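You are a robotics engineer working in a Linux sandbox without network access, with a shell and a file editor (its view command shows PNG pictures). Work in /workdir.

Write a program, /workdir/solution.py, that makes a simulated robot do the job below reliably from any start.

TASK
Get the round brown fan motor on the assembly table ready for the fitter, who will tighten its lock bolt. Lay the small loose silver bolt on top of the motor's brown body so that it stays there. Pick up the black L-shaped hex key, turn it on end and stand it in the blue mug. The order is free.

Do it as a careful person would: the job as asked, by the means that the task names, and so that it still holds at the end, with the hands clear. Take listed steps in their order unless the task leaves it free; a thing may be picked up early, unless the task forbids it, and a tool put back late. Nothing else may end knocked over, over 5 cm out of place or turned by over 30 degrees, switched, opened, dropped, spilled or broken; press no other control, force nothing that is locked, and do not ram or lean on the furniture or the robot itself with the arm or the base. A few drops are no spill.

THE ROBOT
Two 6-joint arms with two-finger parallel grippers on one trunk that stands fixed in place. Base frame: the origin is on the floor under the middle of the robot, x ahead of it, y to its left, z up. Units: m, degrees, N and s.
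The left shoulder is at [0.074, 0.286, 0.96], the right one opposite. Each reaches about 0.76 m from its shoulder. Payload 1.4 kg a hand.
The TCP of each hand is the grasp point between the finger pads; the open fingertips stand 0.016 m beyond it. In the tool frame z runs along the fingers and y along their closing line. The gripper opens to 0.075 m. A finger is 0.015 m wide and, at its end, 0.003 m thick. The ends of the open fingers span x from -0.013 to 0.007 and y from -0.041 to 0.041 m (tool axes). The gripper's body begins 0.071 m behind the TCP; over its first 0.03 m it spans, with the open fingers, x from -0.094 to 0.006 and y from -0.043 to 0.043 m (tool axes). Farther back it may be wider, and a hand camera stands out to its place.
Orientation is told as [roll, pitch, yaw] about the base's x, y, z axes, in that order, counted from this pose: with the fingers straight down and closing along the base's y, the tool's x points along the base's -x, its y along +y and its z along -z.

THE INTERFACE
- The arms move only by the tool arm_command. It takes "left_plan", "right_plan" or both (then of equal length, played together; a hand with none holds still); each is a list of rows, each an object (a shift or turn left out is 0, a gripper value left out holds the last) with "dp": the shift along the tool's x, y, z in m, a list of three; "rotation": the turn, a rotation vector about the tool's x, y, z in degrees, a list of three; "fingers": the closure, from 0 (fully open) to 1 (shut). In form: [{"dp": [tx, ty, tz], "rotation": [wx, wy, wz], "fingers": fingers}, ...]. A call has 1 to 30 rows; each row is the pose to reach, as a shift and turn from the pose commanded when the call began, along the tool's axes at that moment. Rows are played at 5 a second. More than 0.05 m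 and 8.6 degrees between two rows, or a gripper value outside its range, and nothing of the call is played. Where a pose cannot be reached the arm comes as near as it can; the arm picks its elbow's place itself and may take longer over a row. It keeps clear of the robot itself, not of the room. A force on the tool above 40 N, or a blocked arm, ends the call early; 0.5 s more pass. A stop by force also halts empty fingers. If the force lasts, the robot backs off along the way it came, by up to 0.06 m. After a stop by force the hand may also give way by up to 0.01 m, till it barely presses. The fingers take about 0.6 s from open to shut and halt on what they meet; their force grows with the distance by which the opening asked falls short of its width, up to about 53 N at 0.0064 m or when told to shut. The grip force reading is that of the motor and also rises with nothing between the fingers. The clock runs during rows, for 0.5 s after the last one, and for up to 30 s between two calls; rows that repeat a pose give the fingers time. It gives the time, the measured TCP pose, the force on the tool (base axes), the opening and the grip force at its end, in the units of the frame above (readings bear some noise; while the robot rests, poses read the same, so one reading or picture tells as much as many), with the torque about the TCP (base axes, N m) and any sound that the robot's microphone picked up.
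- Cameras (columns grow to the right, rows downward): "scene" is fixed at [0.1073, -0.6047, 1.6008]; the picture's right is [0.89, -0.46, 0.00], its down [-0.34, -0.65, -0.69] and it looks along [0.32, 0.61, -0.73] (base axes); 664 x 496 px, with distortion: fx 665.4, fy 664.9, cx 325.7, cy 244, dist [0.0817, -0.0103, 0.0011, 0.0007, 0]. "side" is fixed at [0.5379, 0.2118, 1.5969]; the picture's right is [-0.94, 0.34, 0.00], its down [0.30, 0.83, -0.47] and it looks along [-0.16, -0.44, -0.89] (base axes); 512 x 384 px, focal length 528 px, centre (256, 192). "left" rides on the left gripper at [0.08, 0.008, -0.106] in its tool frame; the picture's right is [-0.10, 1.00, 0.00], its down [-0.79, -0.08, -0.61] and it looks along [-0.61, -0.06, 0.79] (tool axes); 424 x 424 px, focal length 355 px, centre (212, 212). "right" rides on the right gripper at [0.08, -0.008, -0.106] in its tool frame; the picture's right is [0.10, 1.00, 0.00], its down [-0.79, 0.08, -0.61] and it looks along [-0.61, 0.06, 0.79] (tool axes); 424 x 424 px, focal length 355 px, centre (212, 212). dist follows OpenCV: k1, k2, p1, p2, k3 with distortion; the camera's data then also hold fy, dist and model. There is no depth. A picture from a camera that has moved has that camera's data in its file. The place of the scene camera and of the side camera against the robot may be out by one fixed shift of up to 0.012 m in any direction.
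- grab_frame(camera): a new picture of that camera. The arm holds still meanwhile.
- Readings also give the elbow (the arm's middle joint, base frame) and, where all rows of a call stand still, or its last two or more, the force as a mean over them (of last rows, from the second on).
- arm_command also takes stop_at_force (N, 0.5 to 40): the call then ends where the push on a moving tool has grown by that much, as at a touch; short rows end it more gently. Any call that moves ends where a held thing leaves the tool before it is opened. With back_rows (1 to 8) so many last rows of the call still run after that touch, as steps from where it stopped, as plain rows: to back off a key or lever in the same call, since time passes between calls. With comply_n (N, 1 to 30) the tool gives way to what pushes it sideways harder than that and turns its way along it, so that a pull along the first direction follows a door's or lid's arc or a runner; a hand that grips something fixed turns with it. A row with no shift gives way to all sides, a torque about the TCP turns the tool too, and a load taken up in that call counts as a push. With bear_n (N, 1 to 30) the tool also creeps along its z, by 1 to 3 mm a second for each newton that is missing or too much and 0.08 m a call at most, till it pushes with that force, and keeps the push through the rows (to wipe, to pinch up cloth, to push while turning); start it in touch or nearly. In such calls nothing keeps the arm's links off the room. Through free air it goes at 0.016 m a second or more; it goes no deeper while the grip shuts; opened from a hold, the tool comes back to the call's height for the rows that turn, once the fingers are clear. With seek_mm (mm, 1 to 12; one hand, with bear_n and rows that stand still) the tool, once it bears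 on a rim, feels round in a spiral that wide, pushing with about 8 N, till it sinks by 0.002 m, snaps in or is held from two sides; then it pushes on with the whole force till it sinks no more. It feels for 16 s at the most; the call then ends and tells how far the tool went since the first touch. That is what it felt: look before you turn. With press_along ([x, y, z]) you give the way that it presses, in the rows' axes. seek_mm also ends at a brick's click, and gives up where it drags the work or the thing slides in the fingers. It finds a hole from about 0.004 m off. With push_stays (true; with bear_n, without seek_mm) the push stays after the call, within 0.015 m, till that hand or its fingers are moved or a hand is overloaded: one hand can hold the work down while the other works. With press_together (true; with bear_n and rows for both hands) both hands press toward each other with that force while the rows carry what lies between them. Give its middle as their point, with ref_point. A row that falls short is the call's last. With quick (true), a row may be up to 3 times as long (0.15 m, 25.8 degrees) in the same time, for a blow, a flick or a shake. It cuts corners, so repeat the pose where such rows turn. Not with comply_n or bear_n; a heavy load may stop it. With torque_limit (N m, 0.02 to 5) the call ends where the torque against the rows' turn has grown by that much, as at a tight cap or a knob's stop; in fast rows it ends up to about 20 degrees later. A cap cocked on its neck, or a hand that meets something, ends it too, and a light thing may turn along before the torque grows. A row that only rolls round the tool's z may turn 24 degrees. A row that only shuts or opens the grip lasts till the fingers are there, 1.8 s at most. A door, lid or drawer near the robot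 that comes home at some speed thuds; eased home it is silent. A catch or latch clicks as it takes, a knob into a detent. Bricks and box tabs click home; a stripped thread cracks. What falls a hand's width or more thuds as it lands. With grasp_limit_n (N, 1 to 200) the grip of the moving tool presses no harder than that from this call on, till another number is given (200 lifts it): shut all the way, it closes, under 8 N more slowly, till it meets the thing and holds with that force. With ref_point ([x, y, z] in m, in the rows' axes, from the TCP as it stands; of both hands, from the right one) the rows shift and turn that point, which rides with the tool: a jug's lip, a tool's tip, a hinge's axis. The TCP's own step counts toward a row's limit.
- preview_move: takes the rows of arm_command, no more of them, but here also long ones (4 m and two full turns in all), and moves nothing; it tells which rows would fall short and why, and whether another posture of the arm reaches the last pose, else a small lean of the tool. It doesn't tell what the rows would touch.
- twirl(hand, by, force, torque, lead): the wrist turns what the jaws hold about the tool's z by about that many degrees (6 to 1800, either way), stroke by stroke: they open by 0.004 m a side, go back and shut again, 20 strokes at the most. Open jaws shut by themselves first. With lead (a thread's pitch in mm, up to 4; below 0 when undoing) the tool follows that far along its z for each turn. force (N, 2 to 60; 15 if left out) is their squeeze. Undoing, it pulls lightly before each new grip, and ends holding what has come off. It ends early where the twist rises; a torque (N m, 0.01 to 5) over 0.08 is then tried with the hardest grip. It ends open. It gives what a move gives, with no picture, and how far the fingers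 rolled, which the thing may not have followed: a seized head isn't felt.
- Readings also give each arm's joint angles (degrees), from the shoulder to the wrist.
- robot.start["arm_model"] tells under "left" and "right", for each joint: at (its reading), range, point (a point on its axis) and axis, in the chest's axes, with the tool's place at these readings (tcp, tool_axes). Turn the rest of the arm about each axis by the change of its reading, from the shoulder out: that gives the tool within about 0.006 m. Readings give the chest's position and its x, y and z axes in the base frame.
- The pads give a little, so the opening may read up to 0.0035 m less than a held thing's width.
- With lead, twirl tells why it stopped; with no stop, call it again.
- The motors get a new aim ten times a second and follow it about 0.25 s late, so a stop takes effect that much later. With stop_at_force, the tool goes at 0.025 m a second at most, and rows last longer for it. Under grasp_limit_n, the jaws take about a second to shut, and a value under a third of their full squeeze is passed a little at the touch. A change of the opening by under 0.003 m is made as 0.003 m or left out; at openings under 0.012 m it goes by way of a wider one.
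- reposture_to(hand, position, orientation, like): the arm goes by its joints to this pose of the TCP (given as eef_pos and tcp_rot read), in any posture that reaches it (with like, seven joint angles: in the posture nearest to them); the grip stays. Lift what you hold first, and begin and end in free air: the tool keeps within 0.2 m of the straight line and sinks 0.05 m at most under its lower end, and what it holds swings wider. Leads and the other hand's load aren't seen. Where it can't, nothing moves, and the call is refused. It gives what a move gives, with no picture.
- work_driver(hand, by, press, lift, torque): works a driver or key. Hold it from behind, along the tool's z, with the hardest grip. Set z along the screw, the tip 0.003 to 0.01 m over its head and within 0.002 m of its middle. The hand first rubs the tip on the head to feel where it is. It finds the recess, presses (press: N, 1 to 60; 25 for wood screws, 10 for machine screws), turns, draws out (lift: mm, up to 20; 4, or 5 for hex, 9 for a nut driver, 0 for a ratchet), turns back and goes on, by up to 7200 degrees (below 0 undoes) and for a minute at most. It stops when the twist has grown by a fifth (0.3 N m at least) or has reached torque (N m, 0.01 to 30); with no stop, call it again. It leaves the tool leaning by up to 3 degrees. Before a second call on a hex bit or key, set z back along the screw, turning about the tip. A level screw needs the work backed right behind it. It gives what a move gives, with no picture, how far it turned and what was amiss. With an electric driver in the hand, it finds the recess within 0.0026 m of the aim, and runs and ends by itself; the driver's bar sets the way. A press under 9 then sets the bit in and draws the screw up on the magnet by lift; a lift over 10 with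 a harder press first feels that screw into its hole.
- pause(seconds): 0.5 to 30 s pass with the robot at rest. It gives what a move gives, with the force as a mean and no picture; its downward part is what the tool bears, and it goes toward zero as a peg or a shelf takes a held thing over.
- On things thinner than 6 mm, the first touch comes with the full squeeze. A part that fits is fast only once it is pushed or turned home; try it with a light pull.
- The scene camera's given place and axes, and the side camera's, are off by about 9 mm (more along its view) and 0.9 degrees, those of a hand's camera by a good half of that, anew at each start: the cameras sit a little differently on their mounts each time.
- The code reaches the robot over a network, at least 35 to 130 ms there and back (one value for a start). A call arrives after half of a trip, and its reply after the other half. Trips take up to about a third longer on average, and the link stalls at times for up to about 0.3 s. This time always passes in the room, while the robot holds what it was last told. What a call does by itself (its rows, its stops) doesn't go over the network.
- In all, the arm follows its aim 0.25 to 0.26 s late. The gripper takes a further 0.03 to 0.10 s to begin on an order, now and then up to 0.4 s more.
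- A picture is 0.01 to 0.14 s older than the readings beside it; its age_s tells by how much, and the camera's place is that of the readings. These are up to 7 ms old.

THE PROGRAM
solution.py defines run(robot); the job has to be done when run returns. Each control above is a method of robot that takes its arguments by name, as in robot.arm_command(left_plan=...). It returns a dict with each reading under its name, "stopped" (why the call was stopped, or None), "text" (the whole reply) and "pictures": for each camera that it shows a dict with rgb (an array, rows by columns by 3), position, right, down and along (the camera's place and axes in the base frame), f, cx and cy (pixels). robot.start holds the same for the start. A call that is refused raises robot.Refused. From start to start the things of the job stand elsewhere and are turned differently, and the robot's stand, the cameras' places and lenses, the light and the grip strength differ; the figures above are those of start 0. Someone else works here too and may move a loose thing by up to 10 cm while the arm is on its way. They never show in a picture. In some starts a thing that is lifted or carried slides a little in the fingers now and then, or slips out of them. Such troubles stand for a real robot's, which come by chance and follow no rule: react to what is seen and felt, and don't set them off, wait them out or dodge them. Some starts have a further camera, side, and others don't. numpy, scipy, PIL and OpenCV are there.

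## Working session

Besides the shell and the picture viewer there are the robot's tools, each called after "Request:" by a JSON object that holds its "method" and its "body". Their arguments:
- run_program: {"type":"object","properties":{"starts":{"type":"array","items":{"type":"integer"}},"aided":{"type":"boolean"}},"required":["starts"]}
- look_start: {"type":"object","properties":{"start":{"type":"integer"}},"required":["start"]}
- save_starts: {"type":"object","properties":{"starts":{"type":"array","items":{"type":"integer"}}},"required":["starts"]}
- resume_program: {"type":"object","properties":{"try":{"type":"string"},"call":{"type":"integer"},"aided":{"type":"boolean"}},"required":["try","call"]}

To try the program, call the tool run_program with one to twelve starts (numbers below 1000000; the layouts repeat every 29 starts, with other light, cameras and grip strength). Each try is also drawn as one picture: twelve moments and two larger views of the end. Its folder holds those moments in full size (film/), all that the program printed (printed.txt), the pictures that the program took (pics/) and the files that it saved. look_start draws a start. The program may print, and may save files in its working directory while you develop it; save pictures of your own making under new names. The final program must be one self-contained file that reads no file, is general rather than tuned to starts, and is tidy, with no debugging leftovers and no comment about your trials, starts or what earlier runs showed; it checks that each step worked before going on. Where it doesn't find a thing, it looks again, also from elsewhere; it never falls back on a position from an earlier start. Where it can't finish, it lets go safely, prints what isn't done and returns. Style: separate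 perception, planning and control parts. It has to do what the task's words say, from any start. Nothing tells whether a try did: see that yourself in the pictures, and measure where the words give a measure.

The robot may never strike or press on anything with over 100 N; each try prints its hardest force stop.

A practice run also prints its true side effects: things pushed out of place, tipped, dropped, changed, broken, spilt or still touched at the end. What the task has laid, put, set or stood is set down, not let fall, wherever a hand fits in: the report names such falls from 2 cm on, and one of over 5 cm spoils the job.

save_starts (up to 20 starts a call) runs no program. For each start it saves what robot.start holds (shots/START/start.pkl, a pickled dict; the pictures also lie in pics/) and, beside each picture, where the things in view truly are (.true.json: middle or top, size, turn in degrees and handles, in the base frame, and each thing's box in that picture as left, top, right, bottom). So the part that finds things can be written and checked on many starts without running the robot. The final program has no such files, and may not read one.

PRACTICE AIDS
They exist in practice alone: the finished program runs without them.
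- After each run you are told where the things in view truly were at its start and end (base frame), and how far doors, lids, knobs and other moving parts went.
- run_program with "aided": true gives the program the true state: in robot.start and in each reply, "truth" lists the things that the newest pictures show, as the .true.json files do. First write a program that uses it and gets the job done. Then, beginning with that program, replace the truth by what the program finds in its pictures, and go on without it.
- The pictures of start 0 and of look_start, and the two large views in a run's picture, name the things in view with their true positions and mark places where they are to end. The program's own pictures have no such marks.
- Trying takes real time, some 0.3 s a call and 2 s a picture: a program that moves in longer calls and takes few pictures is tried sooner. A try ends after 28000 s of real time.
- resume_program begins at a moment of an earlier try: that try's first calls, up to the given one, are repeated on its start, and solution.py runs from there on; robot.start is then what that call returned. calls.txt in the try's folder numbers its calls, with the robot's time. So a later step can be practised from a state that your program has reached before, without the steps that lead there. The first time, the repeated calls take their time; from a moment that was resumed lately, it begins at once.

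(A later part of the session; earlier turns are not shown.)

```bash
cd /workdir; cat src/30_calibration.py src/50_control.py src/55_tracking.py
```

```text
# ---------------------------------------------------------------------------
# Calibration
# ---------------------------------------------------------------------------
@dataclass
class Reading:
    """The tool as the motors read it, and how it shifts and turns with each joint."""
    point: np.ndarray
    axes: np.ndarray
    shift_slope: np.ndarray
    turn_slope: np.ndarray


class ArmModel:
    """Turns one arm's readings into true poses, given the errors of its joints and of its camera's mount.

    Each method takes the errors found so far, or an array of other sets of errors.
    """
    JOINTS, MOUNT_TURN, MOUNT_SHIFT, STAND_SHIFT = slice(0, 6), slice(6, 9), slice(9, 12), slice(12, 15)
    SPREAD = np.repeat([0.8, 1.6, 2.4, 0.5, 0.005, 0.002], [3, 2, 1, 3, 3, 3])

    def __init__(self, mount):
        self.given_mount = mount
        self.errors = np.zeros(len(self.SPREAD))
        self.fingertips, self.touches = {}, []

    def mount(self, errors=None):
        errors = self.errors if errors is None else errors
        return self.given_mount.placed(self.given_mount.position + errors[..., self.MOUNT_SHIFT],
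                                       turn(errors[..., self.MOUNT_TURN]) @ self.given_mount.axes)

    def tool(self, reading, errors=None):
        """True TCP and tool axes at a reading."""
        errors = self.errors if errors is None else errors
        joints = errors[..., self.JOINTS]
        return (reading.point + turned(reading.shift_slope, joints) + errors[..., self.STAND_SHIFT],
                turn(turned(reading.turn_slope, joints)) @ reading.axes)

    def as_read(self, true):
        """TCP and tool axes that the motors read when the tool is truly there."""
        return self.tool(true, -self.errors)

    def camera(self, reading, errors=None):
        point, axes = self.tool(reading, errors)
        mount = self.mount(errors)
        return mount.placed(point + turned(axes, mount.position), axes @ mount.axes)

    def residuals(self, errors):
        yield errors / self.SPREAD
        for side, pixels in self.fingertips.items():
            yield (self.mount(errors).project(fingertip(side)) - np.median(pixels, axis=0)) / 0.7
        for reading in self.touches:
            point, axes = self.tool(reading, errors)
            yield (point[:, 2:] + (axes[:, 2] @ FINGER_ENDS.T).min(1, keepdims=True) - TABLE_Z) / 0.0012


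class Calibration:
    """Fits the errors of both arms to all that is known so far.

    That is where the fingertips show in the pictures, where the fingers have
    touched the table, and that a resting thing is in one place from all viewpoints.
    """
    MISFIT_OF_MOVED_THING = 16.0

    def __init__(self, models):
        self.models = list(models)
        self.sightings, self.rests, self.last_rest = [], np.zeros((0, 3)), {}
        self.misfit = 0.0

    def add_fingertip(self, model, side, pixel):
        model.fingertips.setdefault(side, []).append(pixel)
        self.fit()

    def add_touch(self, model, reading):
        model.touches.append(reading)
        self.fit()

    def add_sighting(self, model, reading, thing):
        """Take in a sighting; one that does not fit the earlier ones means that the thing has moved."""
        values, misfit = self.values, self.misfit
        if thing.name in self.last_rest:
            self.sightings.append((model, reading, thing, self.last_rest[thing.name]))
            self.fit()
            if self.misfit < misfit + self.MISFIT_OF_MOVED_THING:
                return
            self.sightings.pop()
            self.values = values
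        self.last_rest[thing.name] = len(self.rests)
        self.rests = np.r_[self.rests, [np.r_[thing.place[:2], thing.heading or 0.0]]]
        self.sightings.append((model, reading, thing, self.last_rest[thing.name]))
        self.fit()

    def forget(self, name):
        self.last_rest.pop(name, None)

    def placed(self, thing):
        """The thing at the place that fits all its sightings."""
        if thing.name not in self.last_rest:
            return thing
        return replace(thing, place=np.r_[self.rests[self.last_rest[thing.name], :2], thing.place[2]])

    @property
    def values(self):
        return np.concatenate([*(model.errors for model in self.models), self.rests.ravel()])

    @values.setter
    def values(self, values):
        errors, self.rests = self.split(values)
        for model in self.models:
            model.errors = errors[model]

    def split(self, values):
        *errors, rests = np.split(values, len(ArmModel.SPREAD) * (1 + np.arange(len(self.models))), axis=-1)
        return dict(zip(self.models, errors)), rests.reshape(*values.shape[:-1], -1, 3)

    def residuals(self, values):
        """A row of residuals for each row of values."""
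        errors, rests = self.split(values)
        parts = [((rests - self.rests) / [1.0, 1.0, 100.0]).reshape(len(values), -1)]
        for model in self.models:
            parts += model.residuals(errors[model])
        for model, reading, thing, rest in self.sightings:
            camera = model.camera(reading, errors[model])
            place = rests[:, rest] * [1, 1, 0] + UP * (TABLE_Z + REST_HEIGHT[thing.name])
            marks = [place + turned(turn(rests[:, rest] * UP), own) for own, _ in thing.marks]
            parts += [(camera.project(mark) - pixel) / 2.0 for mark, (_, pixel) in zip(marks, thing.marks)]
            if thing.distance:
                parts.append((np.linalg.norm(marks[0] - camera.position, axis=1, keepdims=True) / thing.distance - 1) / 0.015)
        return np.concatenate(parts, axis=1)

    def fit(self):
        scale = np.r_[np.tile(ArmModel.SPREAD, len(self.models)), np.tile([0.01, 0.01, 5.0], len(self.rests))]

        def slopes(values):
            rows = self.residuals(np.r_[[values], values + np.diag(1e-4 * scale)])
            return (rows[1:] - rows[0]).T / (1e-4 * scale)

        result = least_squares(lambda values: self.residuals(values[None])[0], self.values, slopes,
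                               x_scale=scale, loss="huber", f_scale=2.5, ftol=1e-4, max_nfev=25)
        self.values, self.misfit = result.x, 2 * result.cost
# ---------------------------------------------------------------------------
# Control
# ---------------------------------------------------------------------------
class Setback(Exception):
    """A step did not work out; the job may try it again."""


def required(result, complaint):
    if result is None:
        raise Setback(complaint)
    return result


class Arm:
    """One arm with its gripper and camera, commanded in true poses."""
    ROW_SHIFT, ROW_TURN, ROWS_PER_CALL = 0.035, 7.0, 22
    CREEP_PER_ROW = 0.0032

    def __init__(self, robot, hand):
        self.robot, self.hand = robot, hand
        self.kinematics = Kinematics(robot.start, hand)
        self.grip = None
        self.take(robot.start)
        camera, read = Camera.of(robot.start["pictures"][hand]), self.reading
        self.model = ArmModel(camera.placed(read.axes.T @ (camera.position - read.point), read.axes.T @ camera.axes))

    def take(self, reply):
        """Note the readings of a reply."""
        def value(name):
            return np.array(reply[f"{self.hand}_{name}"], float)

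        self.opening, self.force = float(value("gripper_width")), value("force")
        axes = Rotation.from_euler("xyz", value("tcp_rot"), degrees=True).as_matrix() @ FINGERS_DOWN
        self.reading = self.reading_at(value("eef_pos"), axes)
        self.stopped = reply["stopped"]

    def reading_at(self, point, axes):
        return Reading(point, axes, *self.kinematics.posture(point, axes).slopes())

    @property
    def pose(self):
        point, axes = self.model.tool(self.reading)
        yaw = bearing(axes[:, 1]) - 90.0
        lean = float(np.degrees(np.arctan2(axes[:, 2] @ level(yaw), -axes[2, 2])))
        return Pose(point, self.kinematics.unwound(yaw, point), lean)

    def send(self, rows, **options):
        try:
            self.take(self.robot.arm_command(**{f"{self.hand}_plan": rows}, **options))
        except self.robot.Refused as refusal:
            raise Setback(f"the {self.hand} arm refused a move: {refusal}") from refusal

    def row(self, pose):
        point, axes = self.model.as_read(self.reading_at(pose.point, pose.axes))
        return {"dp": (self.reading.axes.T @ (point - self.reading.point)).tolist(),
                "rotation": turn_of(self.reading.axes.T @ axes).tolist()}

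    def move(self, goal, row_shift=ROW_SHIFT):
        """Go to a pose on a straight line."""
        poses = Pose.along([self.pose, goal], row_shift, self.ROW_TURN)
        count = len(poses.yaw)
        for chunk in np.array_split(np.arange(count), 1 + (count - 1) // self.ROWS_PER_CALL):
            self.send(within_row_limits([self.row(poses[index]) for index in chunk]))
            if self.stopped:
                raise Setback(f"the {self.hand} arm was stopped: {self.stopped}")
        if self.lost_its_load:
            raise Setback(f"the {self.hand} hand is empty")
        if np.linalg.norm(self.pose.point - goal.point) > 0.04:
            raise Setback(f"the {self.hand} arm fell short")

    @property
    def lost_its_load(self):
        return self.grip is not None and self.opening < self.grip.least_width

    def lower_to(self, pose, heights):
        """Come down on a pose in stages, each of which also corrects the sideways error of the last.

        The joints' friction swallows about a centimetre when a move reverses, so none does.
        """
        for height in heights:
            self.move(pose.raised(height), row_shift=0.012)

    def feel_down(self, reach=0.025):
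        """Creep down until something bears the hand. Tells whether something did within this reach."""
        start = self.reading.point[2]
        self.send([{}] * (round(reach / self.CREEP_PER_ROW) + 2), bear_n=2, press_along=(-UP @ self.reading.axes).tolist())
        return start - self.reading.point[2] < reach

    def set_opening(self, opening):
        self.send([{"fingers": 1.0 - opening / FULL_OPENING}] * 2)

    def close_on(self, grip):
        self.set_opening(0.0)
        if not grip.least_width < self.opening < grip.greatest_width:
            raise Setback(f"the {self.hand} hand closed to {self.opening:.4f} m")
        self.grip = grip

    def let_go(self, opening):
        self.grip = None
        self.set_opening(opening)

    def picture(self):
        """A new picture of the hand's camera, with the reading that belongs to it."""
        picture = self.robot.grab_frame(camera=self.hand)["pictures"][self.hand]
        camera, mount = Camera.of(picture), self.model.given_mount
        axes = camera.axes @ mount.axes.T
        return picture["rgb"], self.reading_at(camera.position - axes @ mount.position, axes)


def within_row_limits(rows):
    """The rows, with further ones put in wherever a step is longer than the robot takes."""
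    result, last = [], np.zeros(6)
    for row in rows:
        now = np.r_[row["dp"], row["rotation"]]
        count = int(max(np.linalg.norm((now - last)[:3]) / 0.048, np.linalg.norm((now - last)[3:]) / 8.4)) + 1
        for values in np.linspace(last, now, count + 1)[1:]:
            result.append({"dp": values[:3].tolist(), "rotation": values[3:].tolist()})
        last = now
    return result
@dataclass
class Shot:
    """A picture of a hand's camera with the readings that belong to it."""
    arm: Arm
    rgb: np.ndarray
    reading: Reading
    opening: float

    @property
    def level(self):
        """Whether the camera looks out over the table rather than down on it."""
        return self.reading.axes[2, 2] > -0.85

    def view(self):
        model = self.arm.model
        hidden = hand_mask(model.mount(), self.opening, self.rgb.shape[:2], 5 if len(model.fingertips) == 2 else 18)
        return View(self.rgb, model.camera(self.reading), hidden)


class Bench:
    """What is known about the things on the table, and the looks and moves that keep it up to date."""
    SIDES = {"left": 1, "right": -1}
    # Where each hand surveys the table from: TCP, yaw and lean.
    SURVEY = {"left": [((0.29, 0.24, 1.00), 5, 42), ((0.29, 0.20, 1.01), -10, 12),
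                       ((0.31, 0.02, 1.00), 38, 42), ((0.31, 0.02, 1.01), -5, 15)],
              "right": [((0.29, -0.24, 1.01), -40, 22), ((0.29, -0.24, 1.01), 5, 15)]}
    # How each thing is looked at: height of the aim, distance of the camera, picture row and lean.
    FAR_LOOK = {"motor": (0.04, 0.30, 130, 20), "mug": (0.05, 0.27, 120, 20),
                "key": (0.0, 0.27, 120, 10), "bolt": (0.0, 0.25, 110, 10)}
    NEAR_LOOK = {"motor": (0.05, 0.22, 135, 30), "mug": (0.05, 0.22, 90, 30),
                 "key": (0.0, 0.20, 125, 5), "bolt": (0.0, 0.16, 110, 10)}
    CHECK_LOOK = {"motor": (0.05, 0.24, 130, 10), "mug": (0.06, 0.21, 110, 10)}

    def __init__(self, robot):
        self.robot = robot
        self.arms = {hand: Arm(robot, hand) for hand in self.SIDES}
        self.calibration = Calibration(arm.model for arm in self.arms.values())
        self.fixed_cameras = [name for name in ("scene", "side") if name in robot.start["pictures"]]
        self.things, self.tote, self.bold = {}, np.zeros((0, 3)), False
        self.survey_shots, self.last_shot, self.last_sighting = [], None, None

    # --- moving among the things ---
    def planner(self, arm):
        planner = Planner(arm.kinematics, arm.model.mount(), obstacles_of(self.things, self.tote, self.bold), arm.opening)
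        return planner.holding(arm.opening, arm.grip.thing.name, arm.grip.load) if arm.grip else planner

    def travel(self, arm, goal):
        for waypoint in required(self.planner(arm).route(arm.pose, goal), f"no safe way for the {arm.hand} arm"):
            arm.move(waypoint)

    def travel_if_safe(self, arm, goal):
        """Tells whether there was a safe way."""
        waypoints = goal and self.planner(arm).route(arm.pose, goal)
        for waypoint in waypoints or ():
            arm.move(waypoint)
        return bool(waypoints)

    def park(self, arm):
        outward = 55.0 * self.SIDES[arm.hand]
        place = np.r_[(arm.kinematics.base + 0.27 * level(outward))[:2], TABLE_Z + 0.23]
        if gap(arm.pose.point, place) > 0.05:
            self.travel(arm, Pose(place, outward / 2, 12.0))

    def clear_hands(self, apart_from=None):
        for arm in self.arms.values():
            if arm is not apart_from:
                self.park(arm)

    # --- looking ---
    def shoot(self, arm):
        rgb, reading = arm.picture()
        for side in (-1, 1) if arm.opening > FULL_OPENING - 0.001 else ():
            pixel = find_fingertip(rgb, arm.model.given_mount, side)
            if pixel is not None:
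                self.calibration.add_fingertip(arm.model, side, pixel)
        self.last_shot = Shot(arm, rgb, reading, arm.opening)
        return self.last_shot

    def survey(self):
        """First look at everything, from the fixed cameras and from well above the table."""
        self.note_best([View(self.robot.start["pictures"][name]["rgb"], Camera.of(self.robot.start["pictures"][name]))
                        for name in self.fixed_cameras])
        for arm in sorted(self.arms.values(), key=lambda arm: abs(arm.pose.point[1])):
            self.clear_hands(apart_from=arm)
            for point, yaw, lean in self.SURVEY[arm.hand]:
                if not self.travel_if_safe(arm, Pose(np.array(point), yaw, lean)):
                    continue
                shot = self.shoot(arm)
                self.survey_shots.append(shot)
                for name in ("motor", "mug", "key"):
                    thing = FINDERS[name](shot.view())
                    if thing and thing.score > SURE_SCORE[name]:
                        self.calibration.add_sighting(arm.model, shot.reading, thing)
        self.note_best([shot.view() for shot in self.survey_shots])
        self.map_furniture()

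    def note_best(self, views):
        for name, finder in FINDERS.items():
            seen = [thing for thing in map(finder, views) if thing and thing.score > SURE_SCORE[name]]
            if seen:
                self.things[name] = max(seen, key=lambda thing: thing.score)

    def map_furniture(self):
        """Place the post and the tote from the survey pictures, with the calibration as it now stands."""
        post = find_post([shot.view() for shot in self.survey_shots if shot.arm.hand == "left" and shot.level])
        if post:
            self.things["post"] = post
        views = [shot.view() for shot in self.survey_shots if shot.arm.hand == "right"]
        self.tote = np.concatenate([np.zeros((0, 3))] + [find_tote(view, find_mug(view)) for view in views])

    def bare_table(self):
        return np.concatenate([np.zeros((0, 3))] + [find_bare_table(shot.view()) for shot in self.survey_shots])

    def notice_moves(self, view, apart_from):
        """Keep track of the big things wherever a picture happens to show that they were moved."""
        for name in {"motor", "mug"} & self.things.keys() - {apart_from}:
            thing = FINDERS[name](view, self.things[name].place)
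            if thing and thing.score > SURE_SCORE[name] and gap(thing.place, self.things[name].place) > 0.035:
                self.things[name] = thing
                self.calibration.forget(name)

    def glance(self, arm, name, near, search):
        """Find a thing near a place in a new picture of the hand's camera."""
        shot = self.shoot(arm)
        view = shot.view()
        self.notice_moves(view, name)
        thing = FINDERS[name](view, near, search)
        if thing is None or thing.score < LEAST_SCORE[name]:
            return None
        self.last_sighting = thing, view.camera, shot
        self.calibration.add_sighting(arm.model, shot.reading, thing)
        self.things = {other.name: self.calibration.placed(other) for other in self.things.values()}
        return self.reread()

    def confirm(self, arm, name):
        """Make sure, from close by, that a thing has not moved, and refine its place."""
        shot = self.shoot(arm)
        view = shot.view()
        self.notice_moves(view, name)
        thing = required(follow(view, self.things[name]), f"the {name} is no longer where it was")
        self.last_sighting = thing, view.camera, shot
        return self.reread()

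    def reread(self):
        """Place the thing last seen anew, with the calibration as it now stands."""
        thing, camera, shot = self.last_sighting
        self.things[thing.name] = seen_anew(thing, camera, shot.arm.model.camera(shot.reading))
        return self.things[thing.name]

    def look_at(self, arm, name, place, look, yaw=None, lean=None):
        height, distance, row, usual_lean = look[name]
        pose = self.planner(arm).look_pose(np.r_[place[:2], TABLE_Z + height], distance, row,
                                           arm.kinematics.facing(place) if yaw is None else yaw,
                                           usual_lean if lean is None else lean)
        return self.glance(arm, name, place, 0.16) if self.travel_if_safe(arm, pose) else None

    def guesses(self, arm, name):
        """Places where a thing may be: the last known, those that the fixed cameras show, then all over the table."""
        if name in self.things:
            yield middle_of(self.things[name])
        if arm.grip is None:
            self.park(arm)
        seen = []
        for camera in self.fixed_cameras:
            picture = self.robot.grab_frame(camera=camera)["pictures"][camera]
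            seen.append(FINDERS[name](View(picture["rgb"], Camera.of(picture))))
        for thing in sorted(filter(None, seen), key=lambda thing: -thing.score):
            yield middle_of(thing)
        places = np.column_stack(combinations([0.37, 0.50, 0.63], np.arange(-0.48, 0.35, 0.16), [TABLE_Z]))
        start = self.things[name].place if name in self.things else arm.kinematics.base
        yield from sorted(places, key=lambda place: gap(place, start))

    def locate(self, arm, name):
        """Find a thing with this arm's camera, wherever it now is."""
        self.clear_hands(apart_from=arm)
        for place in self.guesses(arm, name):
            thing = self.look_at(arm, name, place, self.FAR_LOOK)
            if thing:
                return thing
        self.things.pop(name, None)
        raise Setback(f"the {name} was not found")

    def inspect(self, arm, *names):
        """Look at these things in turn; that also sharpens the arm's calibration, and with it the furniture."""
        for name in names:
            self.locate(arm, name)
        self.map_furniture()

    def home_in(self, arm, name, plan):
        """Plan on a thing and look at it from near the planned pose, till the look confirms the plan."""
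        for _ in range(4):
            before = self.things[name]
            pose = plan(before)
            thing = self.look_at(arm, name, middle_of(before), self.NEAR_LOOK, pose.yaw, min(max(pose.lean, 0), 35))
            if thing is None:
                self.locate(arm, name)
            elif gap(middle_of(thing), middle_of(before)) < 0.02 and abs(arm.pose.yaw - plan(thing).yaw) < 65:
                return thing
        raise Setback(f"the {name} did not stay in sight")
```

```bash
cd /workdir; cat src/40_planning.py
```

```text
# ---------------------------------------------------------------------------
# Planning
# ---------------------------------------------------------------------------
class Obstacle:
    """Upright cylinders of one radius and height, standing on the table."""

    def __init__(self, name, places, radius, height):
        self.name, self.radius, self.top = name, radius, TABLE_Z + height
        self.places = cKDTree(np.atleast_2d(places)[:, :2])

    def distance(self, points):
        """Distance of each point, negative inside; far from the obstacle it is a lower bound."""
        outside = np.maximum(np.maximum(self.places.mins - points[..., :2], points[..., :2] - self.places.maxes), 0)
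        beside, above = np.hypot(outside[..., 0], outside[..., 1]) - self.radius, points[..., 2] - self.top
        if self.places.n > 1:
            near = np.maximum(beside, above) < 0.08
            beside[near] = self.places.query(points[near][:, :2])[0] - self.radius
        return np.hypot(np.maximum(beside, 0), np.maximum(above, 0)) + np.minimum(np.maximum(beside, above), 0)


ROBOT_BODY = (Obstacle("trunk", np.column_stack(combinations([0.05], np.arange(-0.42, 0.43, 0.04))), 0.115, 0.085),
              Obstacle("shoulders", [[0.06, -0.30], [0.06, 0.30]], 0.065, 0.25))


def obstacles_of(things, tote_cells, bold):
    """All that the arms have to keep clear of; what is only guessed at gets less room if bold.

    Guessed at are the mug's handle, which may point anywhere, the key, which may stand
    in the mug unless it is known to be elsewhere, and the stores to the left of the post.
    """
    obstacles, doubt = [Obstacle("table", [0.0, 0.0], 2.0, 0.0)], 0.025 * bold
    if "motor" in things:
        obstacles += [Obstacle("motor", things["motor"].place, MOTOR_RADIUS, MOTOR_HEIGHT),
                      Obstacle("shaft", things["motor"].place, SHAFT_RADIUS, SHAFT_HEIGHT)]
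    if "mug" in things:
        obstacles += [Obstacle("mug", things["mug"].place, MUG_RADIUS, MUG_HEIGHT),
                      Obstacle("handle", things["mug"].place, MUG_HANDLE_REACH - doubt, MUG_HEIGHT - 0.01)]
        if "key" not in things:
            obstacles.append(Obstacle("standing key", things["mug"].place, MUG_RADIUS + 0.01, KEY_LONG + 0.008))
    obstacles += [Obstacle(name, points_of(things[name]), 0.008, 0.008) for name in ("key", "bolt") if name in things]
    if "post" in things:
        stores = np.column_stack(combinations(np.arange(-0.18, 0.0, 0.04), np.arange(0.15, 0.4, 0.04)))
        obstacles += [Obstacle("post", things["post"].place, 0.8 * POST_SIDE, 1.0),
                      Obstacle("stores", things["post"].place[:2] + stores, 0.09 - doubt, STORES_HEIGHT)]
    if len(tote_cells):
        obstacles.append(Obstacle("tote", tote_cells, 0.02, TOTE_HEIGHT))
    return obstacles


def finger_spheres(opening):
    """Spheres (x, y, z, radius) that fill the two fingers, in the tool frame."""
    spheres = []
    for share in (0.05, 0.25, 0.5, 0.75, 1.0):
        radius = 0.003 + 0.011 * share
        for x in np.linspace(TIP_X[1] - radius, TIP_X[0] - 0.09 * share + radius, 1 + round(3 * share)):
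            spheres += [[x, side * (opening / 2 + radius), TIP_Z - 0.086 * share, radius] for side in (-1, 1)]
    return np.array(spheres)


HAND_SPHERES = np.array([[x, y, -0.09, 0.022] for x in (-0.074, -0.044, -0.014) for y in (-0.025, 0.025)]
                        + [[-0.044, 0.0, -0.125, 0.036], [0.01, 0.0, -0.13, 0.012],
                           [0.045, 0.0, -0.122, 0.012], [0.084, 0.0, -0.112, 0.019]])


def arm_spheres(posture):
    """Centres and radii of spheres that fill the arm from its shoulder to its wrist."""
    _, shoulder, elbow, knuckle, wrist, _ = np.moveaxis(posture.pivots, -2, 0)
    centres = ([wrist, wrist + 0.04 * posture.directions[..., 4, :]]
               + [knuckle + share * (elbow - knuckle) for share in (0.0, 0.25, 0.5, 0.75)]
               + [elbow + share * (shoulder - elbow) for share in (0.0, 0.3, 0.6)])
    return np.stack(centres, -2), np.full(len(centres), 0.045)


class Planner:
    """Rates poses of one arm by reach and clearance, and finds routes between them."""
    LEAST_SLACK, GOOD_SLACK = 4.0, 14.0
    LEAST_CLEARANCE, GOOD_CLEARANCE = 0.004, 0.030
    CEILING = TABLE_Z + 0.25      # for the TCP, so that the wrist stays under the shelf

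    def __init__(self, kinematics, mount, obstacles, opening, load=None):
        self.kinematics, self.mount, self.obstacles = kinematics, mount, obstacles
        self.opening, self.load = opening, np.zeros((0, 4)) if load is None else load

    def holding(self, opening, taken, load=None):
        """The planner for a hand with this opening, at or with the thing named."""
        return Planner(self.kinematics, self.mount, [each for each in self.obstacles if each.name != taken], opening, load)

    def rating(self, pose, touching=()):
        """1 with room to spare, 0 at the least that will do. The fingers may come near the things named."""
        axes = pose.axes
        posture = self.kinematics.posture(pose.point, axes)
        fingers = np.r_[finger_spheres(self.opening), self.load]
        own = np.r_[fingers, HAND_SPHERES]
        centres, radii = arm_spheres(posture)
        centres = np.concatenate([pose.point[..., None, :] + own[:, :3] @ np.swapaxes(axes, -1, -2), centres], -2)
        radii = np.r_[own[:, 3], radii]
        clearance = np.min([(part.distance(centres[..., :len(own), :]) - own[:, 3]).min(-1) for part in ROBOT_BODY], axis=0)
        for obstacle in self.obstacles:
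            first = len(fingers) if obstacle.name in touching else 0
            clearance = np.minimum(clearance, (obstacle.distance(centres[..., first:, :]) - radii[first:]).min(-1))
        return np.minimum.reduce([(posture.slack - self.LEAST_SLACK) / (self.GOOD_SLACK - self.LEAST_SLACK),
                                  (clearance - self.LEAST_CLEARANCE) / (self.GOOD_CLEARANCE - self.LEAST_CLEARANCE),
                                  (self.CEILING - pose.point[..., 2]) / 0.001, np.ones_like(clearance)])

    def rating_of_descent(self, pose, height, touching=()):
        return np.minimum.reduce([self.rating(pose.raised(share * height), touching) for share in (0.0, 0.5, 1.0)])

    def rating_of_grip(self, grip, pose=None):
        """Rating of taking a thing from the table, or of laying it down at another pose."""
        return self.holding(grip.opening, grip.thing.name).rating_of_descent(pose or grip.pose, 0.045, touching=("table",))

    def route(self, start, goal):
        """Waypoints of the shortest of the safest ways to a pose, or None."""
        ends = min(self.rating(start), self.rating(goal), 0.9)
        best, best_value = None, -np.inf
        for waypoints in self.route_choices(start, goal):
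            poses = Pose.along([start, *waypoints], 0.012, 4.0)
            worst = self.rating(poses).min()
            value = min(worst, ends) - len(poses.yaw) / 300
            if worst > min(ends, 0.0) - 0.1 and value > best_value:
                best, best_value = waypoints, value
                if len(waypoints) == 1 and worst >= ends - 0.05:
                    break
        return best

    def route_choices(self, start, goal):
        def over(pose, height, lean, pull):
            point = np.r_[pose.point[:2], max(pose.point[2], TABLE_Z + height)]
            return Pose(point - pull * level(self.kinematics.facing(point)), pose.yaw, max(pose.lean, lean))

        yield [goal]
        for height, lean, pull in zip(*combinations([0.10, 0.16, 0.21], [0.0, 20.0, 40.0], [0.0, 0.07, 0.16])):
            first, last = over(start, height, lean, pull), over(goal, height, lean, pull)
            yield from ([first, goal], [last, goal], [first, last, goal])
            middle = Pose((first.point + last.point) / 2, (first.yaw + last.yaw) / 2, max(first.lean, last.lean))
            yield [first, replace(middle, yaw=self.kinematics.facing(middle.point)), last, goal]

    def sight_line(self, row):
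        """Direction, in the tool frame, of the ray through the middle of a picture row."""
        line = self.mount.axes @ [0.0, (row - self.mount.centre[1]) / self.mount.focal[1], 1.0]
        return line / np.linalg.norm(line)

    def look_pose(self, target, distance, row, yaw, lean):
        """The pose nearest to the one asked for from which the camera sees a target in this row, or None."""
        yaws, leans, distances = combinations(yaw + np.arange(-120.0, 121.0, 10.0), np.arange(-10.0, 56.0, 5.0),
                                              distance * np.array([1.0, 1.15, 1.3, 1.6]))
        poses = Pose.carrying(self.mount.position + distances[:, None] * self.sight_line(row), target,
                              self.kinematics.unwound(yaws, target), leans)
        rating = self.rating(poses) - 9 * (poses.point[:, 2] < TABLE_Z + 0.035)
        choice = best_of(rating, np.abs(yaws - yaw) / 120 + np.abs(leans - lean) / 60 + distances / distance - 1)
        return None if choice is None else poses[choice[0]]


def best_of(rating, cost):
    """Index and worth of the best of some choices, or None if none of them will do."""
    worth = np.where(rating >= 0, np.sqrt(np.abs(rating)) - cost, -np.inf)
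    index = int(np.argmax(worth))
    return (index, float(worth[index])) if np.isfinite(worth[index]) else None


@dataclass
class Grip:
    """How a lying thing is taken: the pose, the opening before, the widths expected after, and how good that is."""
    thing: Thing
    pose: Pose
    opening: float
    least_width: float
    greatest_width: float
    worth: float = 0.0

    @property
    def load(self):
        """Spheres (x, y, z, radius) that fill the held thing, in the tool frame."""
        points = (points_of(self.thing) - self.pose.point) @ self.pose.axes
        return np.column_stack([points, np.full(len(points), 0.004)])


NARROW_OPENING, WIDE_OPENING = 0.026, 0.060


def pinch_point(lean, height):
    """The point of the finger pads, in the tool frame, that is at this height when the tips touch the table."""
    down = -tool_axes(0.0, lean)[2]
    corner, middle = FINGER_ENDS[int(lean > 0)], FINGER_ENDS.mean(0)
    foot = middle + min(abs(lean) / 40, 1) * (corner - middle)
    return foot + ((corner - foot) @ down - height) * down


def pinch(planner, thing, place, yaw, lean):
    return Pose.carrying(pinch_point(lean, REST_HEIGHT[thing.name]), place, planner.kinematics.unwound(yaw, place), lean)


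def grip_across(planner, thing, place, yaw, lean, cost):
    """A grip across the bolt's shank or a leg of the key, which runs through the place along yaw."""
    return Grip(thing, pinch(planner, thing, place, yaw, lean), NARROW_OPENING, 0.0012, 0.013, -cost)


def pose_like(grip, planner, thing):
    """The pose of the same grip on the thing lying otherwise; its place and heading may be arrays."""
    swing = thing.heading - grip.thing.heading
    point = thing.place + turned(turn(np.multiply.outer(swing, UP)), grip.pose.point - grip.thing.place)
    return Pose(point, planner.kinematics.unwound(grip.pose.yaw + swing, point), grip.pose.lean + 0 * swing)


def grip_like(grip, planner, thing):
    """The same grip on the thing as it is now seen; either end of the bolt will do."""
    if thing.name == "bolt":
        thing = replace(thing, heading=grip.thing.heading + wrap(2 * (thing.heading - grip.thing.heading)) / 2)
    return replace(grip, thing=thing, pose=pose_like(grip, planner, thing))


# --- bolt ------------------------------------------------------------------
BOLT_RELEASE, BOLT_SEAT_RADIUS = 0.046, 0.026


def bolt_grips(planner, bolt):
    """Grips on the bolt's two ends, from which it can be laid down at any lean."""
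    return [Grip(bolt, pinch(planner, bolt, bolt.place, bolt.heading + across, lean),
                 WIDE_OPENING, 0.028, 0.041, -abs(lean - 10) / 80)
            for across, lean in zip(*combinations([-90.0, 90.0], np.arange(-20.0, 41.0, 5.0)))]


def plan_bolt_seat(planner, motor, grip):
    """The pose that lays the held bolt on the flat top of the motor, across the near side of the shaft."""
    facing = planner.kinematics.facing(motor.place)
    yaws, leans = combinations(facing + np.arange(-90.0, 91.0, 10.0), np.arange(10.0, 66.0, 2.5))
    seats = motor.place + UP * (MOTOR_HEIGHT + BOLT_AXIS_HEIGHT) - BOLT_SEAT_RADIUS * level(yaws)
    poses = Pose.carrying(grip.load[:, :3].mean(0), seats, yaws, leans)
    rating = planner.holding(BOLT_RELEASE, "bolt").rating_of_descent(poses, 0.045, touching=("motor", "shaft"))
    choice = best_of(rating, np.abs(yaws - facing) / 200 + np.abs(leans - 30) / 100)
    return choice and (poses[choice[0]], choice[1])


# --- key -------------------------------------------------------------------
KEY_RELEASE, KEY_ENTRY_HEIGHT = 0.014, 0.10
KEY_HOLD_FROM_TIP, KEY_HOLD_FROM_CORNER = 0.011, 0.016
KEY_AHEAD_AT_RIM = 0.019      # of the mug's axis, so that the key has little way to tip


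def key_grips(planner, key):
    """Grips near one end of the long leg, which runs on towards the camera. The corner is the better foot."""
    return [grip_across(planner, key, key.place + hold * level(key.heading), key.heading + swing, lean,
                        cost + abs(lean + 8) / 100)
            for hold, swing, cost in ((KEY_LONG - KEY_HOLD_FROM_TIP, 0.0, 0.0), (KEY_HOLD_FROM_CORNER, 180.0, 0.25))
            for lean in np.arange(-28.0, 13.0, 4.0)]


def plan_key_stand(planner, mug, grip):
    """The pose that stands the held key on the mug's floor, tilted a little and close to the far rim."""
    facing = planner.kinematics.facing(mug.place)
    yaws, tilts, backs = combinations(facing + np.arange(-90.0, 91.0, 10.0), np.arange(12.0, 25.0, 3.0), [0.0, 0.008, 0.016])
    leans = grip.pose.lean + 90.0 - tilts
    corner, *_, tip, _, short_tip = grip.load[:, :3]
    foot = tip if np.linalg.norm(tip) > np.linalg.norm(corner) else 0.6 * corner + 0.4 * short_tip
    ahead = KEY_AHEAD_AT_RIM - backs - (MUG_HEIGHT - MUG_FLOOR) * np.tan(np.radians(tilts))
    poses = Pose.carrying(foot, mug.place + UP * (MUG_FLOOR + KEY_RADIUS) + ahead[:, None] * level(yaws), yaws, leans)
    rating = planner.holding(KEY_RELEASE, "key").rating_of_descent(poses, KEY_ENTRY_HEIGHT, touching=("mug", "handle"))
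    choice = best_of(rating - 9 * ((leans > 80) | (ahead < -0.02)),
                     np.abs(yaws - facing) / 200 + (tilts - 12) / 40 + backs / 0.04)
    return choice and (poses[choice[0]], choice[1])


# --- both ------------------------------------------------------------------
GRIPS = {"bolt": bolt_grips, "key": key_grips}
SEATS = {"bolt": plan_bolt_seat, "key": plan_key_stand}


def plan_grip(planner, thing, holder, wherever=False):
    """The best grip from which the thing can be set on or into its holder; wherever: if it lay just right."""
    def worth(grip, rating, seat_worth):
        return grip.worth + min(np.sqrt(rating), seat_worth) + 0.2 * (seat_worth - 1)

    rated = [(grip, 1.0 if wherever else planner.rating_of_grip(grip)) for grip in GRIPS[thing.name](planner, thing)]
    best = None
    for grip, rating in sorted((pair for pair in rated if pair[1] >= 0), key=lambda pair: -worth(*pair, 1.0)):
        if best and best.worth > worth(grip, rating, 1.0) - 0.05:
            break
        seat = SEATS[thing.name](planner, holder, grip)
        if seat and (best is None or worth(grip, rating, seat[1]) > best.worth):
            best = replace(grip, worth=worth(grip, rating, seat[1]))
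    return best


def spare_grips(planner, thing):
    """The best few of all the grips by which a thing can be lifted."""
    holds = [(thing.heading, 0.0, 0.0)]
    if thing.name == "key":
        holds = [(thing.heading, share * KEY_LONG, abs(share - 0.4) / 3) for share in (0.2, 0.4, 0.6, 0.85)]
        holds.append((thing.heading + 90.0 * thing.side, 0.65 * KEY_SHORT, 0.3))
    grips = [grip_across(planner, thing, thing.place + hold * level(heading), heading + swing, lean, cost + abs(lean - 5) / 150)
             for heading, hold, cost in holds for swing in (0.0, 180.0) for lean in np.arange(-20.0, 51.0, 10.0)]
    rated = [(grip, planner.rating_of_grip(grip)) for grip in grips + bolt_grips(planner, thing) * (thing.name == "bolt")]
    grips = [replace(grip, worth=grip.worth + np.sqrt(rating)) for grip, rating in rated if rating >= 0]
    return sorted(grips, key=lambda grip: -grip.worth)[:6]


def free_spots(planner, grip, bare_cells):
    """Ways for a thing to lie on bare table so that this arm can take it with such a grip, and their ratings."""
    xs, ys, headings = combinations(*(np.arange(low, high, 0.03) for low, high in WORK_AREA), np.arange(0.0, 360.0, 20.0))
    spots = replace(grip.thing, place=np.column_stack([xs, ys, np.full(len(xs), grip.thing.place[2])]), heading=headings)
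    points = points_of(spots)
    room = np.min([obstacle.distance(points).min(1) for obstacle in planner.obstacles
                   if obstacle.name not in ("table", grip.thing.name)], axis=0)
    free = (room > 0.025) & (cKDTree(bare_cells).query(points, distance_upper_bound=0.008)[0].max(1) < 1)
    spots = replace(spots, place=spots.place[free], heading=headings[free])
    rating = np.minimum(planner.rating_of_grip(grip, pose_like(grip, planner, spots)), (room[free] - 0.02) / 0.03)
    return replace(spots, place=spots.place[rating > 0], heading=spots.heading[rating > 0]), rating[rating > 0]


def plan_put_back(planner, grip, near, bare_cells):
    """The pose and the spot for laying the held thing down close by, or else where it was taken."""
    spots, ratings = free_spots(planner, grip, bare_cells)
    if len(ratings) == 0:
        return grip.pose, grip.thing
    poses = pose_like(grip, planner, spots)
    index, _ = best_of(ratings, np.linalg.norm(poses.point - near.point, axis=1) + np.abs(poses.yaw - near.yaw) / 900)
    return poses[index], replace(spots, place=spots.place[index], heading=spots.heading[index])


def plan_shift(planners, thing, holder, bare_cells):
    """The arm, its grip, its last pose and the spot by which a thing is best laid anew for a good grip."""
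    spares = [(arm, grip) for arm, planner in planners.items() for grip in spare_grips(planner, thing)]
    best, best_worth = None, -np.inf
    for next_planner in planners.values():
        wanted = plan_grip(next_planner, thing, holder, wherever=True)
        spots, ratings = free_spots(next_planner, wanted, bare_cells) if wanted else (None, [])
        for arm, grip in spares if len(ratings) else ():
            poses = pose_like(grip, planners[arm], spots)
            choice = best_of(np.minimum(ratings, planners[arm].rating_of_grip(grip, poses)),
                             np.linalg.norm(poses.point - grip.pose.point, axis=1) + np.abs(poses.yaw - grip.pose.yaw) / 900
                             + 0.15 * (planners[arm] is not next_planner) - grip.worth - wanted.worth)
            if choice and choice[1] > best_worth:
                index, best_worth = choice
                best = arm, grip, poses[index], replace(thing, place=spots.place[index], heading=spots.heading[index])
    return best
```

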